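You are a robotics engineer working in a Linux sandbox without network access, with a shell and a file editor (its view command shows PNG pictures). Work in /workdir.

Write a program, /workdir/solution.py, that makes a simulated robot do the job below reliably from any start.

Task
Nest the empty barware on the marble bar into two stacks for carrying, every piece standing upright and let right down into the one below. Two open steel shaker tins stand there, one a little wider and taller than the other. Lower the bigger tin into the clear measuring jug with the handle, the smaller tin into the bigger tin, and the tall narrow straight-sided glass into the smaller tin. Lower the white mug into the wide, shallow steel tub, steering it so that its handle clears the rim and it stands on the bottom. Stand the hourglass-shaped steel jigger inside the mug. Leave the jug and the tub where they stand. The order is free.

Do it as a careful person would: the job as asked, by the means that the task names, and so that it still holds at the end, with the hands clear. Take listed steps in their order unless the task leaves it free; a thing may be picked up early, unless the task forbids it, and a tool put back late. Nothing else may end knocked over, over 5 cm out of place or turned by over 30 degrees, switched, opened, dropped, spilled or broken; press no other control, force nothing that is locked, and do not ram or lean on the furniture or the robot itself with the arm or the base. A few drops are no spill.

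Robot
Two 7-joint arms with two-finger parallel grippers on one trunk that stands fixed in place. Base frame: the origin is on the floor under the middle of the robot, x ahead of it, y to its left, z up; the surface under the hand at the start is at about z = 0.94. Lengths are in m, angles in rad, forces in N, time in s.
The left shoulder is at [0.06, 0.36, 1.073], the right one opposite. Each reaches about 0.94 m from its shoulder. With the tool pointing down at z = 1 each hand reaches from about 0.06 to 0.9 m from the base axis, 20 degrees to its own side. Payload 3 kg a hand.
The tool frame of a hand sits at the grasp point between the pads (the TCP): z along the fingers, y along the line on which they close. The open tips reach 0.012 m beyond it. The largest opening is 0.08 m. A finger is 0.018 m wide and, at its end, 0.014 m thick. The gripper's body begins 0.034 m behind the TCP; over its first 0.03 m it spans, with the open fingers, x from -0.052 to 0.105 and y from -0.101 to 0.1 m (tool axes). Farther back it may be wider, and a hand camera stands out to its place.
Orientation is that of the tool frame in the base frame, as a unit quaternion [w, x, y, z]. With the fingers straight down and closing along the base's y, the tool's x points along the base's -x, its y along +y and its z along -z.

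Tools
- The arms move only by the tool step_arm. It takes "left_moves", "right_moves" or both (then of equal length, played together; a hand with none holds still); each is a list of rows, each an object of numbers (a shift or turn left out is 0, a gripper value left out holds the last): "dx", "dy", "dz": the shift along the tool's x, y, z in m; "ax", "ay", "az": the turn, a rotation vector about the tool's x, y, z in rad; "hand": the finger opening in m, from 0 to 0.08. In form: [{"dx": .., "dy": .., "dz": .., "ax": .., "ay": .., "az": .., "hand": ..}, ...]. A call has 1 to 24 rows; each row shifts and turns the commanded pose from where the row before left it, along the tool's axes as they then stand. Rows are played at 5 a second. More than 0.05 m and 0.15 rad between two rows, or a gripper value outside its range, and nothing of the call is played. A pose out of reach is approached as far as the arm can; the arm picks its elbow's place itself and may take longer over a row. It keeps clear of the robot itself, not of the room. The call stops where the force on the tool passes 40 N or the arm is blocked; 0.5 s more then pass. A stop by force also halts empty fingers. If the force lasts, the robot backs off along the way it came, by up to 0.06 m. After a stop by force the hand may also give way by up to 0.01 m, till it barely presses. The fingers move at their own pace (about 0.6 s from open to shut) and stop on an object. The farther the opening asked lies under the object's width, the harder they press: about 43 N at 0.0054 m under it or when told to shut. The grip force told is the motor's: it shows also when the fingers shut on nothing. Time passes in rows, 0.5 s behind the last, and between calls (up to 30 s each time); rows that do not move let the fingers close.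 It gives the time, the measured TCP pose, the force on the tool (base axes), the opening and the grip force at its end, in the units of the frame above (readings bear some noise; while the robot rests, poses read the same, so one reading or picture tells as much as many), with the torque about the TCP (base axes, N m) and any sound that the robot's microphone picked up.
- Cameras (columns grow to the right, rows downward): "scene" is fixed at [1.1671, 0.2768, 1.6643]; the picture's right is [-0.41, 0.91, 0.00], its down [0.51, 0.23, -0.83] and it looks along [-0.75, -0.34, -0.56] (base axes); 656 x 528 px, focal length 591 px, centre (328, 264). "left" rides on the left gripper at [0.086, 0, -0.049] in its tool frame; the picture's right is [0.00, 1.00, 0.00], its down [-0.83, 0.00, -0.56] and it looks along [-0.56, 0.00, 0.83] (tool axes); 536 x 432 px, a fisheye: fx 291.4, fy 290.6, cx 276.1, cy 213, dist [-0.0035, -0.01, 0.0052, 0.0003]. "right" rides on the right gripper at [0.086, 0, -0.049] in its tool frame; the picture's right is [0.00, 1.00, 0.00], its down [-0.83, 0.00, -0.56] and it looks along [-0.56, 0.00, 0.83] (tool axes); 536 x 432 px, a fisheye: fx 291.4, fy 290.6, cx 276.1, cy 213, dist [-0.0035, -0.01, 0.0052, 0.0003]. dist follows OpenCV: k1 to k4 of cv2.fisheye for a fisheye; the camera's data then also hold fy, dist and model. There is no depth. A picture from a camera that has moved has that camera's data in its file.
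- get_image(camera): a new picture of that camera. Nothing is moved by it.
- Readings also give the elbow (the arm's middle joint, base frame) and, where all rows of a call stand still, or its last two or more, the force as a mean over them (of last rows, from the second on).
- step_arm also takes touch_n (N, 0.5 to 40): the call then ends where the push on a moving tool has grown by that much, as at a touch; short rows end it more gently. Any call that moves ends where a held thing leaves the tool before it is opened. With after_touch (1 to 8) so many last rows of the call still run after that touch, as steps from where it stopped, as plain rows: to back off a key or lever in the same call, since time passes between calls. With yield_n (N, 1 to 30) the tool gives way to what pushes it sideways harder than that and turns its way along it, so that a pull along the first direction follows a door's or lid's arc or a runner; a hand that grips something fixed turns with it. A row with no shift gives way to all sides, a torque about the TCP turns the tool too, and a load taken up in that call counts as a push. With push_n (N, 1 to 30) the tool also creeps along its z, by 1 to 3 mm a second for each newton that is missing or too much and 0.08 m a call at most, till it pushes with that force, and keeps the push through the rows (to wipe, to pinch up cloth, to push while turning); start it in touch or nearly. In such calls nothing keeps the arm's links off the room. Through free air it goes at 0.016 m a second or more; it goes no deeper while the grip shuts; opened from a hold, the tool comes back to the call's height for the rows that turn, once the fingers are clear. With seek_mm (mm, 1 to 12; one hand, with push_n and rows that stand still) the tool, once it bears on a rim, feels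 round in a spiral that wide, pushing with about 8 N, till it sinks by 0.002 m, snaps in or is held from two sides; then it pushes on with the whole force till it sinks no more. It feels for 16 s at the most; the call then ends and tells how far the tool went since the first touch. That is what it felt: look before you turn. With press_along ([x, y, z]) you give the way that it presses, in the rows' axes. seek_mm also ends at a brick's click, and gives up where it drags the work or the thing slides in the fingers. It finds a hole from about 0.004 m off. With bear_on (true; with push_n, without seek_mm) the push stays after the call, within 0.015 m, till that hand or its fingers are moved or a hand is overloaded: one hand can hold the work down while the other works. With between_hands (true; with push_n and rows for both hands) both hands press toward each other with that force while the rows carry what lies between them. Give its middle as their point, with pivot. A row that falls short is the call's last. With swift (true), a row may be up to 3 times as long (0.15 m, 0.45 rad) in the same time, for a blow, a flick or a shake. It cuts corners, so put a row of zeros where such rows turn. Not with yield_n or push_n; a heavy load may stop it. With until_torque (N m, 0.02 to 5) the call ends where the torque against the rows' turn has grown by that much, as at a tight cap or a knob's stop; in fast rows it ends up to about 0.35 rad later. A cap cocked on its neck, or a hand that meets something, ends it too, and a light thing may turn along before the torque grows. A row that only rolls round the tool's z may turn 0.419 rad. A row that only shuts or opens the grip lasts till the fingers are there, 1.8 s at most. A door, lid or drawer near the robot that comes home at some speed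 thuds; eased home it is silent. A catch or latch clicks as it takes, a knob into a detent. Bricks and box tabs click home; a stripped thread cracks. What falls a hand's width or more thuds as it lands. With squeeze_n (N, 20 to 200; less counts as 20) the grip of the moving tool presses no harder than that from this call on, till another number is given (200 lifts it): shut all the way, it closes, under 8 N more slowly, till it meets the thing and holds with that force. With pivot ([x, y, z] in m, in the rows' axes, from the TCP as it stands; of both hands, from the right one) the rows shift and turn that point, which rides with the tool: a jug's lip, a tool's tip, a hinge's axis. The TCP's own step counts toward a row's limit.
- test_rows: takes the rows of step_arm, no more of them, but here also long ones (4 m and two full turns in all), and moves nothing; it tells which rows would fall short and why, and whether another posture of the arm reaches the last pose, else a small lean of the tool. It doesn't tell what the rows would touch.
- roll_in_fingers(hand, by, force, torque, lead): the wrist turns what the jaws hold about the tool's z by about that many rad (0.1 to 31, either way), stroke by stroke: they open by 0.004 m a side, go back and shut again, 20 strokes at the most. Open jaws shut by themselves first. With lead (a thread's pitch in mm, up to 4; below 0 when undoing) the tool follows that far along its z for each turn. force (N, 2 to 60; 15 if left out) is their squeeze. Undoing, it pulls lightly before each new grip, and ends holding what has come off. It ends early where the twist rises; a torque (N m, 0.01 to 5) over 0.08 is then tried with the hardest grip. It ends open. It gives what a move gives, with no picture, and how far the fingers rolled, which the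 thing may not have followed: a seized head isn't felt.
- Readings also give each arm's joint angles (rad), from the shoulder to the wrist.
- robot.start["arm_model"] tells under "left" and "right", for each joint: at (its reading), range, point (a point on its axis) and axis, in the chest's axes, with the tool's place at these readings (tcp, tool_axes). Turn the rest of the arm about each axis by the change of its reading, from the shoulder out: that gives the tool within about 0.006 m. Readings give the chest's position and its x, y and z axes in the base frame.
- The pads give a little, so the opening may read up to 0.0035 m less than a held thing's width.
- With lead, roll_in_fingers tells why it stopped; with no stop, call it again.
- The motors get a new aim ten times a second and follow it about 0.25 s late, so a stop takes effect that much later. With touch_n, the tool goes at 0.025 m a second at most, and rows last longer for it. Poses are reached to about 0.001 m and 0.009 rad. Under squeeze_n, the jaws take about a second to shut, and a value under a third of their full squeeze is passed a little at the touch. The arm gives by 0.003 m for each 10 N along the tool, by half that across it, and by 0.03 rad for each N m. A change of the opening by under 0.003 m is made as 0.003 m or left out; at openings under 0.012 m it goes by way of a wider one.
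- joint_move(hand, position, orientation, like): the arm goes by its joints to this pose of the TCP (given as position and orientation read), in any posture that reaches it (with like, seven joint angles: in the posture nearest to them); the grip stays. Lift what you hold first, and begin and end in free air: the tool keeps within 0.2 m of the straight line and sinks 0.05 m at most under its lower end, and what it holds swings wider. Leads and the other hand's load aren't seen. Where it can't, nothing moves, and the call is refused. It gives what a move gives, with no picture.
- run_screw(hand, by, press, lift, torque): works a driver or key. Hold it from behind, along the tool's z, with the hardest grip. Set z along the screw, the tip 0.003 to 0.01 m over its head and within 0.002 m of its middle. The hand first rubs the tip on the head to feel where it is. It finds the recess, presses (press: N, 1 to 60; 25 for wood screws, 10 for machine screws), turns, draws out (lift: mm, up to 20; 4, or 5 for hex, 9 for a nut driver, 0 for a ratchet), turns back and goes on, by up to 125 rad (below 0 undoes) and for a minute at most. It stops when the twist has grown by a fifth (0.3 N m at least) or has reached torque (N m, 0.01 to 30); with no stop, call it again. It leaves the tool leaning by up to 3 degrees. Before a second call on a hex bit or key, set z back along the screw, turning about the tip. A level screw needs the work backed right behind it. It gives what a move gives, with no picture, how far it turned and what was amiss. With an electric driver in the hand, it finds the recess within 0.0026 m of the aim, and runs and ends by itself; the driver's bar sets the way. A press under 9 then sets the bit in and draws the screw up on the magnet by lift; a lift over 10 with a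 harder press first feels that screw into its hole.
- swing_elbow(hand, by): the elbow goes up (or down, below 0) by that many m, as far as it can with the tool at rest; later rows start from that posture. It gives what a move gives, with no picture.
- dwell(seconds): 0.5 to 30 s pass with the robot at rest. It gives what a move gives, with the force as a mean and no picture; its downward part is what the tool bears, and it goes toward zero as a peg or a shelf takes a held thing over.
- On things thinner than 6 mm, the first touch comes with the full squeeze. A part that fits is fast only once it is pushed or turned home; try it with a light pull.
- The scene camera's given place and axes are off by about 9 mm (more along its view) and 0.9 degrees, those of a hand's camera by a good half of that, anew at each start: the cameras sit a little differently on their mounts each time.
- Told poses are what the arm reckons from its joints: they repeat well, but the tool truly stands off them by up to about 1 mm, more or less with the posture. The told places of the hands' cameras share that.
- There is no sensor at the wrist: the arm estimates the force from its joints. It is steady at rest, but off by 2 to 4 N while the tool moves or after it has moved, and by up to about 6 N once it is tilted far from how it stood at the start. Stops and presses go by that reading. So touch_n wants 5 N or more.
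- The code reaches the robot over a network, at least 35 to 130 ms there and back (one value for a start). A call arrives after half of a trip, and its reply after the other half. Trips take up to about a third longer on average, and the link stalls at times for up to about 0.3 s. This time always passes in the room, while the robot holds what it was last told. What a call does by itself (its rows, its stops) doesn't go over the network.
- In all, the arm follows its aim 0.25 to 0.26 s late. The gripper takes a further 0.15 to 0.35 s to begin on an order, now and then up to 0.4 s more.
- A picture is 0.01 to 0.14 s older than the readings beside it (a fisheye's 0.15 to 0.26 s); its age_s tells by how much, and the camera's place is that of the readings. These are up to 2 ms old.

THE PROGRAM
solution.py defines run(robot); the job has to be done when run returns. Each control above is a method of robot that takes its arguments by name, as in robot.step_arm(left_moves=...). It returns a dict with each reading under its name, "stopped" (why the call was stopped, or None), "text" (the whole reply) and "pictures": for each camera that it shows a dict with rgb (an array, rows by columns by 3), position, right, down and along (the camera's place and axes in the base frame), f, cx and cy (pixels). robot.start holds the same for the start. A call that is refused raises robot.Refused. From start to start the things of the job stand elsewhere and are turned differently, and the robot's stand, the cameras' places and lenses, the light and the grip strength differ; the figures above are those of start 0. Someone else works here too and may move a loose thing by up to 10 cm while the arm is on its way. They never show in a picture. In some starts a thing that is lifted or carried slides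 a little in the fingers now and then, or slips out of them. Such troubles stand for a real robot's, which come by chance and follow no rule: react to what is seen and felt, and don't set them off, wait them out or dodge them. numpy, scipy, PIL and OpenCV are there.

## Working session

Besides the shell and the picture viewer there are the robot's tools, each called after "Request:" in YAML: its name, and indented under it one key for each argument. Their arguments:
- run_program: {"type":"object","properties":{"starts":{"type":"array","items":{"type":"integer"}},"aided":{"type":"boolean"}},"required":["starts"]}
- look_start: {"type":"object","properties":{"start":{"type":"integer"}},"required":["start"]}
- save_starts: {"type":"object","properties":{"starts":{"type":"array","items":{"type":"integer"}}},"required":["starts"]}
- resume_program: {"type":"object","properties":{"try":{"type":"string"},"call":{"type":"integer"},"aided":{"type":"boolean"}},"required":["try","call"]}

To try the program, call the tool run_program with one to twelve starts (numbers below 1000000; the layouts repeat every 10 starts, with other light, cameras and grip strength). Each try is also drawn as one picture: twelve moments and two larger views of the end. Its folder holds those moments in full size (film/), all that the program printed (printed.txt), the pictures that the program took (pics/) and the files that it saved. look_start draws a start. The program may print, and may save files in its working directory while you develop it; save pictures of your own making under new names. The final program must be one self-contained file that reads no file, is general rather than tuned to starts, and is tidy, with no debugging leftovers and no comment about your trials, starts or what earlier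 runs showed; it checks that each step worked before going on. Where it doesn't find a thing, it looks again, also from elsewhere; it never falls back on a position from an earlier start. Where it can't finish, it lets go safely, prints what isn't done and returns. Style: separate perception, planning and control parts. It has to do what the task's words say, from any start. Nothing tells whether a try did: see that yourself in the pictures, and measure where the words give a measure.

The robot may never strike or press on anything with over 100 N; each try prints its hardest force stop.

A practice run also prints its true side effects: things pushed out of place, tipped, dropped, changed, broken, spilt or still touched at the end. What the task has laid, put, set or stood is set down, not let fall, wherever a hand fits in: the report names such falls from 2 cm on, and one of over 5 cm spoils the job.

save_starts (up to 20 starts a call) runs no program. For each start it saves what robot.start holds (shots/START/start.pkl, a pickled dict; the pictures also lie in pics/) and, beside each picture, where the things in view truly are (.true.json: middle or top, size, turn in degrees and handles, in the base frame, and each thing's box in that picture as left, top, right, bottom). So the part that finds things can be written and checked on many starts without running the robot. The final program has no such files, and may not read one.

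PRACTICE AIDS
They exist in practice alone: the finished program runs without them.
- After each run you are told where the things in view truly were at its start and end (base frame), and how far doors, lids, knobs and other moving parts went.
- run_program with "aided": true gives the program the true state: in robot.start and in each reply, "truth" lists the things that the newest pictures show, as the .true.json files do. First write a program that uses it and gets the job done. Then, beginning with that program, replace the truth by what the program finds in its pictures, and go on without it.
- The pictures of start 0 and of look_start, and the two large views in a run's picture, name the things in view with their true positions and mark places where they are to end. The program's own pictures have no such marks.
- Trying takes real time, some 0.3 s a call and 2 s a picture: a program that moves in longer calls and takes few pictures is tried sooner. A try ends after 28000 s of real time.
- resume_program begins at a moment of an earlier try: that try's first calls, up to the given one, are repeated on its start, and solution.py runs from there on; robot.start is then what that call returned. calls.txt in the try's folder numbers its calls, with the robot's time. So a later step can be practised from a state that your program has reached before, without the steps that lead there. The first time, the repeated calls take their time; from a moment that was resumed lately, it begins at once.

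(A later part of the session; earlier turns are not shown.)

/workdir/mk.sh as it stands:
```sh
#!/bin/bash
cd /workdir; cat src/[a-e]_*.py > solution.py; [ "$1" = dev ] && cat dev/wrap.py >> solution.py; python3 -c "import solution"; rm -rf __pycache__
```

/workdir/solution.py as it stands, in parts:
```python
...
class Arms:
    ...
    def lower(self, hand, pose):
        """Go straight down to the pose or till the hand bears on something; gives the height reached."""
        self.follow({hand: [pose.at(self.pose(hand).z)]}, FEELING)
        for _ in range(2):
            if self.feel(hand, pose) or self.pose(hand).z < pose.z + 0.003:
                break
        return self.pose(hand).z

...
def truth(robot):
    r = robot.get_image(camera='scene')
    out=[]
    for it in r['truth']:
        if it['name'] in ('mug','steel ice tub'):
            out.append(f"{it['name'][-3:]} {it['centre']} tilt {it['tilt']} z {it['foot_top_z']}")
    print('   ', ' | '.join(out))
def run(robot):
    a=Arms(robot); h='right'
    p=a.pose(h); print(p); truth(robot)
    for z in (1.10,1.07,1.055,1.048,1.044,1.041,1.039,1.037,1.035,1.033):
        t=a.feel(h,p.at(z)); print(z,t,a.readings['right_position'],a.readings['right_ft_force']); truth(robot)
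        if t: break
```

Request:
resume_program:
  try: "030_start124"
  call: 93
  aided: true

```text
start 124: the program ran to its end; ended at 175 s after 21 calls; force stops 0; side effects: toddy mug is still touched; picture: runs/032_start124/film.png
truly, at the start (base frame, m): extra large spare shaker tin middle [0.309, 0.047, 0.997], turned -24.0 degrees; measuring jug middle [0.406, -0.193, 1.012], turned -96.0 degrees; shaker tin middle [0.685, -0.108, 0.99], turned 97.0 degrees; tall spoon glass middle [0.266, 0.211, 1.015], turned -148.0 degrees; mug middle [0.242, -0.288, 0.987], turned 19.0 degrees; steel ice tub middle [0.593, -0.278, 0.976], turned 1.0 degrees; steel jigger middle [0.577, -0.139, 0.992], turned -75.0 degrees; steel ice tongs middle [0.559, -0.522, 0.951], turned -82.0 degrees; steel pourer middle [0.877, 0.103, 1.257], turned -88.0 degrees; coaster middle [0.39, -0.53, 0.943], turned -78.0 degrees; steel screw cap middle [0.868, 0.008, 1.104], turned -90.0 degrees
truly, at the end (base frame, m): extra large spare shaker tin middle [0.408, -0.177, 1.001], turned -54.0 degrees; measuring jug middle [0.406, -0.193, 1.012], turned -96.0 degrees; shaker tin middle [0.408, -0.176, 0.999], turned 103.0 degrees; tall spoon glass middle [0.266, 0.211, 1.015], turned -148.0 degrees; mug middle [0.59, -0.278, 0.992], turned 5.0 degrees; steel ice tub middle [0.576, -0.272, 0.976], turned -2.0 degrees; steel jigger middle [0.577, -0.139, 0.992], turned -75.0 degrees; steel ice tongs middle [0.559, -0.522, 0.951], turned -82.0 degrees; small white bowl middle [0.872, -0.279, 0.957], turned -90.0 degrees; coaster middle [0.39, -0.53, 0.943], turned -78.0 degrees; grenadine bottle middle [0.884, -0.047, 1.03], turned -65.0 degrees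; white flip lid middle [0.883, -0.047, 1.123], turned to -0.0 degrees (shut 0.0, open 165.0); lemon juice bottle middle [0.868, 0.008, 1.025], turned -90.0 degrees; steel screw cap middle [0.868, 0.008, 1.104], turned -90.0 degrees; bar spoon middle [0.515, 0.518, 0.945], turned -86.0 degrees; mixing glass middle [0.68, -0.697, 1.007], turned -90.0 degrees
truly, parts that move: white flip lid turns from 0 (shut) to 165 (open) degrees: -0 at the start, -0 to -0 on the way, -0 at the end
Pose(xy=array([ 0.5721, -0.2796]), z=np.float64(1.1244), yaw=np.float64(0.15283311588677637), lean=-0.17483226803169966)
    mug [0.59, -0.279, 1.08] tilt 1 z [1.031, 1.128] | tub [0.593, -0.278, 0.976] tilt 0 z [0.94, 1.012]
1.1 False [0.5721, -0.28, 1.0993] [-0.1, 1.3, -2.5]
    mug [0.59, -0.279, 1.054] tilt 1 z [1.006, 1.103] | tub [0.593, -0.278, 0.976] tilt 0 z [0.94, 1.012]
1.07 False [0.5723, -0.2796, 1.0716] [-1.9, 1.4, 0.8]
    mug [0.59, -0.278, 1.027] tilt 1 z [0.979, 1.075] | tub [0.564, -0.273, 0.977] tilt 0 z [0.94, 1.014]
1.055 False [0.5721, -0.2794, 1.054] [-1.4, 2.4, -1.9]
    mug [0.59, -0.279, 1.009] tilt 1 z [0.961, 1.058] | tub [0.573, -0.272, 0.976] tilt 0 z [0.94, 1.013]
1.048 False [0.572, -0.2794, 1.0484] [-2.1, 1.9, -1.4]
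    mug [0.589, -0.279, 1.003] tilt 1 z [0.955, 1.052] | tub [0.574, -0.272, 0.976] tilt 0 z [0.94, 1.012]
1.044 False [0.5716, -0.2794, 1.0435] [-2.6, 0.7, -1.2]
    mug [0.589, -0.279, 0.999] tilt 1 z [0.95, 1.047] | tub [0.575, -0.272, 0.976] tilt 0 z [0.94, 1.012]
1.041 False [0.5729, -0.28, 1.041] [-1.8, 0.7, -0.4]
    mug [0.59, -0.279, 0.996] tilt 1 z [0.948, 1.044] | tub [0.576, -0.272, 0.976] tilt 0 z [0.94, 1.012]
1.039 False [0.5724, -0.279, 1.0391] [-1.9, 1.3, -1.3]
    mug [0.59, -0.278, 0.994] tilt 1 z [0.946, 1.042] | tub [0.576, -0.272, 0.976] tilt 0 z [0.94, 1.012]
1.037 False [0.5719, -0.2809, 1.0369] [-1.0, 2.2, -1.5]
    mug [0.589, -0.279, 0.992] tilt 1 z [0.944, 1.04] | tub [0.576, -0.272, 0.976] tilt 0 z [0.94, 1.012]
1.035 False [0.5724, -0.2792, 1.0365] [-1.6, 0.2, 2.5]
    mug [0.59, -0.278, 0.992] tilt 1 z [0.943, 1.04] | tub [0.576, -0.272, 0.976] tilt 0 z [0.94, 1.013]
1.033 True [0.5724, -0.2793, 1.0365] [-0.9, 0.8, 1.4]
    mug [0.59, -0.278, 0.992] tilt 1 z [0.943, 1.04] | tub [0.576, -0.272, 0.976] tilt 0 z [0.94, 1.012]
```

```bash
cd /workdir && python3 - <<'E'
s=open('solution.py').read()
s=s.replace("for z in (1.10,1.07,1.055,1.048,1.044,1.041,1.039,1.037,1.035,1.033):","for z in np.arange(1.100,1.062,-0.003):")
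s=s.replace("print(z,t,a.readings['right_position'],a.readings['right_ft_force']); truth(robot)","print(round(z,3),t,a.readings['right_position'],a.readings['right_ft_force'],[l for l in a.readings['text'].splitlines() if 'sound' in l.lower() or 'heard' in l.lower()]); truth(robot)")
open('solution.py','w').write(s)
E
```

```text
(no output)
```

Request:
resume_program:
  try: "030_start124"
  call: 93
  aided: true

```text
start 124: the program ran to its end; ended at 176 s after 27 calls; force stops 0; side effects: toddy mug is still touched; picture: runs/033_start124/film.png
truly, at the start (base frame, m): extra large spare shaker tin middle [0.309, 0.047, 0.997], turned -24.0 degrees; measuring jug middle [0.406, -0.193, 1.012], turned -96.0 degrees; shaker tin middle [0.685, -0.108, 0.99], turned 97.0 degrees; tall spoon glass middle [0.266, 0.211, 1.015], turned -148.0 degrees; mug middle [0.242, -0.288, 0.987], turned 19.0 degrees; steel ice tub middle [0.593, -0.278, 0.976], turned 1.0 degrees; steel jigger middle [0.577, -0.139, 0.992], turned -75.0 degrees; steel ice tongs middle [0.559, -0.522, 0.951], turned -82.0 degrees; steel pourer middle [0.877, 0.103, 1.257], turned -88.0 degrees; coaster middle [0.39, -0.53, 0.943], turned -78.0 degrees; steel screw cap middle [0.868, 0.008, 1.104], turned -90.0 degrees
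truly, at the end (base frame, m): extra large spare shaker tin middle [0.408, -0.177, 1.001], turned -54.0 degrees; measuring jug middle [0.406, -0.193, 1.012], turned -96.0 degrees; shaker tin middle [0.408, -0.176, 0.999], turned 103.0 degrees; tall spoon glass middle [0.266, 0.211, 1.015], turned -148.0 degrees; mug middle [0.59, -0.279, 1.02], turned 5.0 degrees; steel ice tub middle [0.569, -0.273, 0.976], turned 1.0 degrees; steel jigger middle [0.577, -0.139, 0.992], turned -75.0 degrees; steel ice tongs middle [0.559, -0.522, 0.951], turned -82.0 degrees; small white bowl middle [0.872, -0.279, 0.957], turned -90.0 degrees; coaster middle [0.39, -0.53, 0.943], turned -78.0 degrees; lemon juice bottle middle [0.868, 0.008, 1.025], turned -90.0 degrees; bar spoon middle [0.515, 0.518, 0.945], turned -86.0 degrees; mixing glass middle [0.68, -0.697, 1.007], turned -90.0 degrees
Pose(xy=array([ 0.5721, -0.2796]), z=np.float64(1.1244), yaw=np.float64(0.15283311588677637), lean=-0.17483226803169966)
    mug [0.59, -0.279, 1.08] tilt 1 z [1.031, 1.128] | tub [0.593, -0.278, 0.976] tilt 0 z [0.94, 1.012]
1.1 False [0.5721, -0.28, 1.0993] [-0.1, 1.3, -2.5] []
    mug [0.59, -0.279, 1.054] tilt 1 z [1.006, 1.103] | tub [0.593, -0.278, 0.976] tilt 0 z [0.94, 1.012]
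1.097 False [0.573, -0.2797, 1.0973] [-0.4, 0.8, -2.5] []
    mug [0.59, -0.279, 1.053] tilt 1 z [1.004, 1.101] | tub [0.593, -0.278, 0.976] tilt 0 z [0.94, 1.012]
1.094 False [0.5715, -0.2791, 1.0941] [0.5, 0.4, -2.2] []
    mug [0.589, -0.278, 1.049] tilt 1 z [1.001, 1.098] | tub [0.593, -0.278, 0.976] tilt 0 z [0.94, 1.012]
1.091 False [0.572, -0.2802, 1.0913] [-0.3, 1.0, -2.0] []
    mug [0.589, -0.279, 1.046] tilt 1 z [0.998, 1.095] | tub [0.593, -0.278, 0.976] tilt 0 z [0.94, 1.012]
1.088 False [0.5719, -0.2789, 1.0874] [-1.2, 1.1, -3.2] []
    mug [0.59, -0.278, 1.043] tilt 1 z [0.994, 1.091] | tub [0.563, -0.273, 0.976] tilt 0 z [0.94, 1.012]
1.085 False [0.5724, -0.2801, 1.0854] [-2.3, 1.5, -2.5] []
    mug [0.59, -0.279, 1.041] tilt 1 z [0.992, 1.089] | tub [0.563, -0.273, 0.976] tilt 0 z [0.94, 1.012]
1.082 False [0.5719, -0.2793, 1.0821] [-1.2, 1.7, -3.6] []
    mug [0.589, -0.278, 1.037] tilt 1 z [0.989, 1.086] | tub [0.563, -0.273, 0.976] tilt 0 z [0.94, 1.012]
1.079 False [0.5723, -0.2804, 1.0788] [-1.1, 1.6, -3.1] []
    mug [0.59, -0.279, 1.034] tilt 1 z [0.986, 1.082] | tub [0.563, -0.273, 0.976] tilt 0 z [0.94, 1.012]
1.076 False [0.573, -0.279, 1.0765] [-2.5, 1.2, -3.6] []
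    mug [0.59, -0.278, 1.031] tilt 0 z [0.984, 1.079] | tub [0.563, -0.273, 0.976] tilt 0 z [0.94, 1.012]
1.073 False [0.5716, -0.2801, 1.0728] [-0.1, 2.3, -3.2] []
    mug [0.589, -0.279, 1.028] tilt 1 z [0.979, 1.077] | tub [0.563, -0.273, 0.976] tilt 0 z [0.94, 1.012]
1.07 False [0.5719, -0.2785, 1.0706] [-2.7, 3.0, -1.2] []
    mug [0.589, -0.278, 1.026] tilt 1 z [0.977, 1.074] | tub [0.564, -0.273, 0.976] tilt 0 z [0.94, 1.013]
1.067 False [0.5717, -0.28, 1.0659] [-0.7, 2.2, -2.1] []
    mug [0.589, -0.279, 1.021] tilt 1 z [0.973, 1.069] | tub [0.567, -0.273, 0.976] tilt 0 z [0.94, 1.012]
1.064 False [0.5731, -0.2801, 1.0647] [-1.5, 1.9, -1.5] []
    mug [0.59, -0.279, 1.02] tilt 1 z [0.971, 1.068] | tub [0.569, -0.273, 0.976] tilt 0 z [0.94, 1.012]
```

```bash
cd /workdir && cp old/solution_v3_final.py solution.py && md5sum solution.py runs/030_start129/solution.py runs/029_start110/solution.py && grep -n "truth\|open(" solution.py; python3 -B -c "import solution; print(callable(solution.run))"
```

```text
21dd119aebb83204170dba2b33886983  solution.py
21dd119aebb83204170dba2b33886983  runs/030_start129/solution.py
21dd119aebb83204170dba2b33886983  runs/029_start110/solution.py
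True
```

View /workdir/runs/030_start120/film.png

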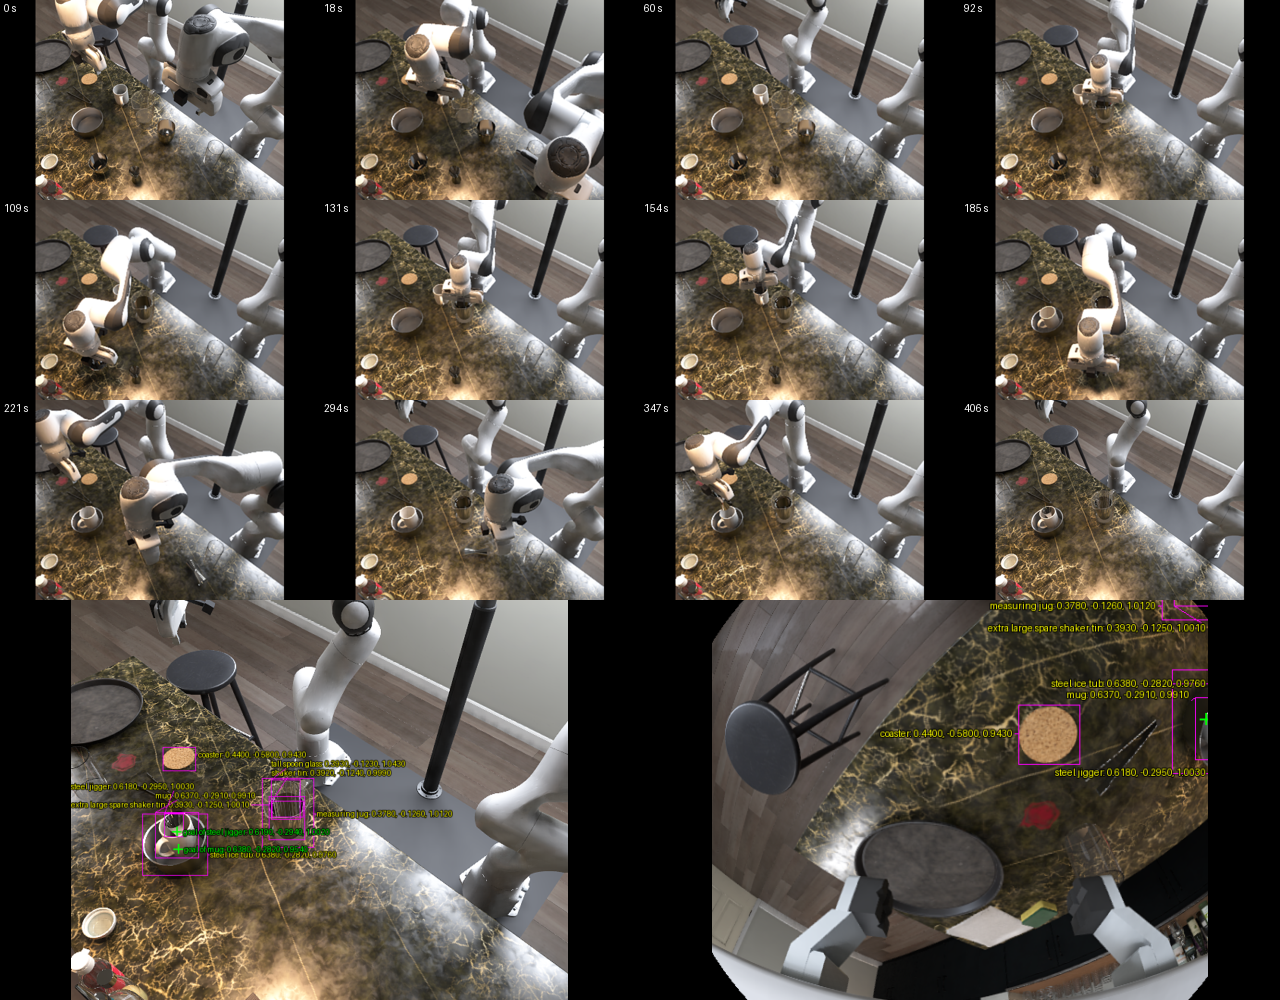

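View /workdir/runs/030_start123/film.png

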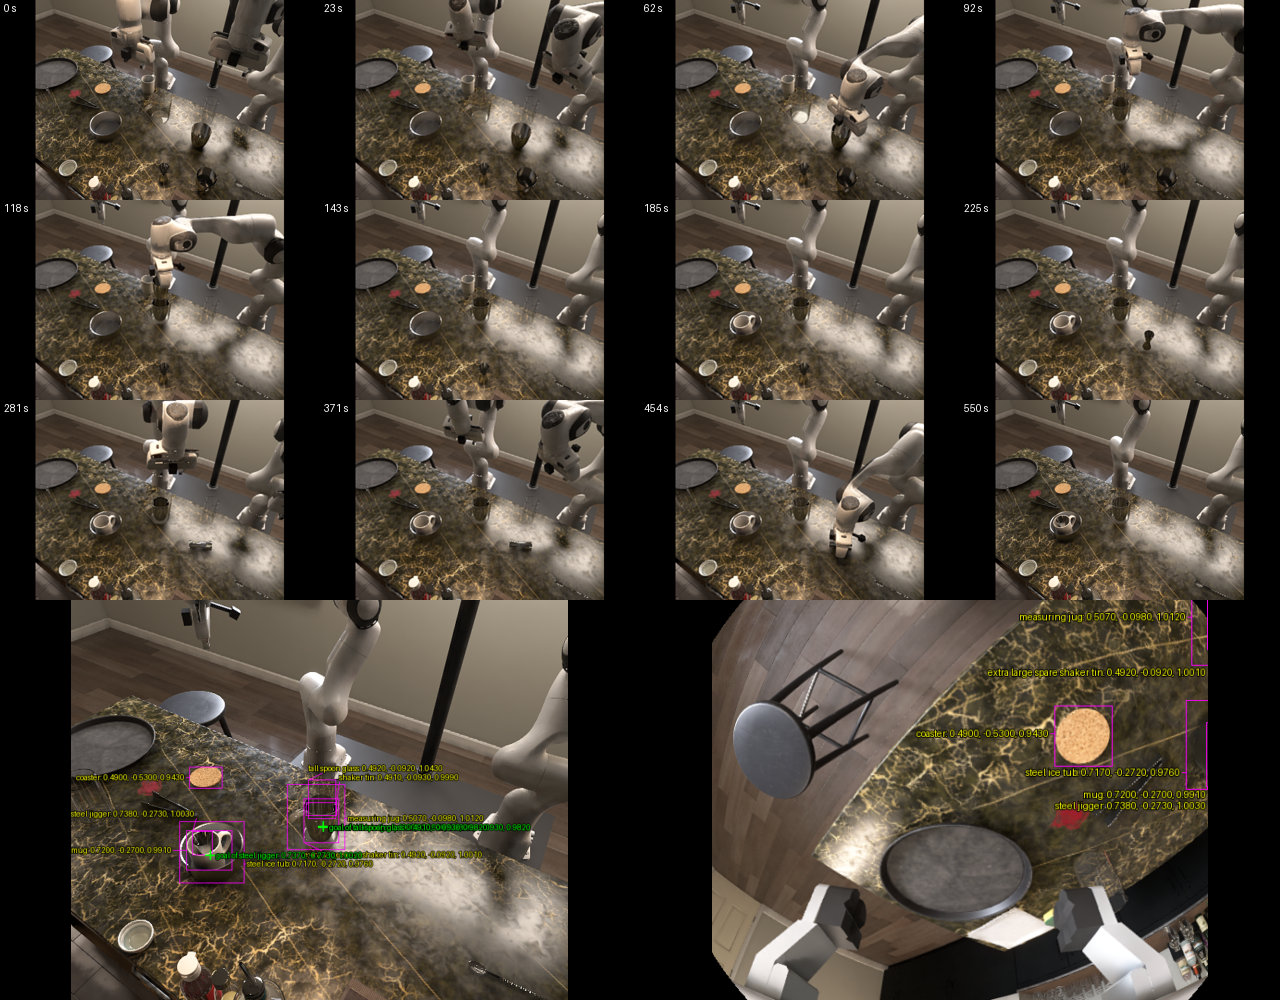

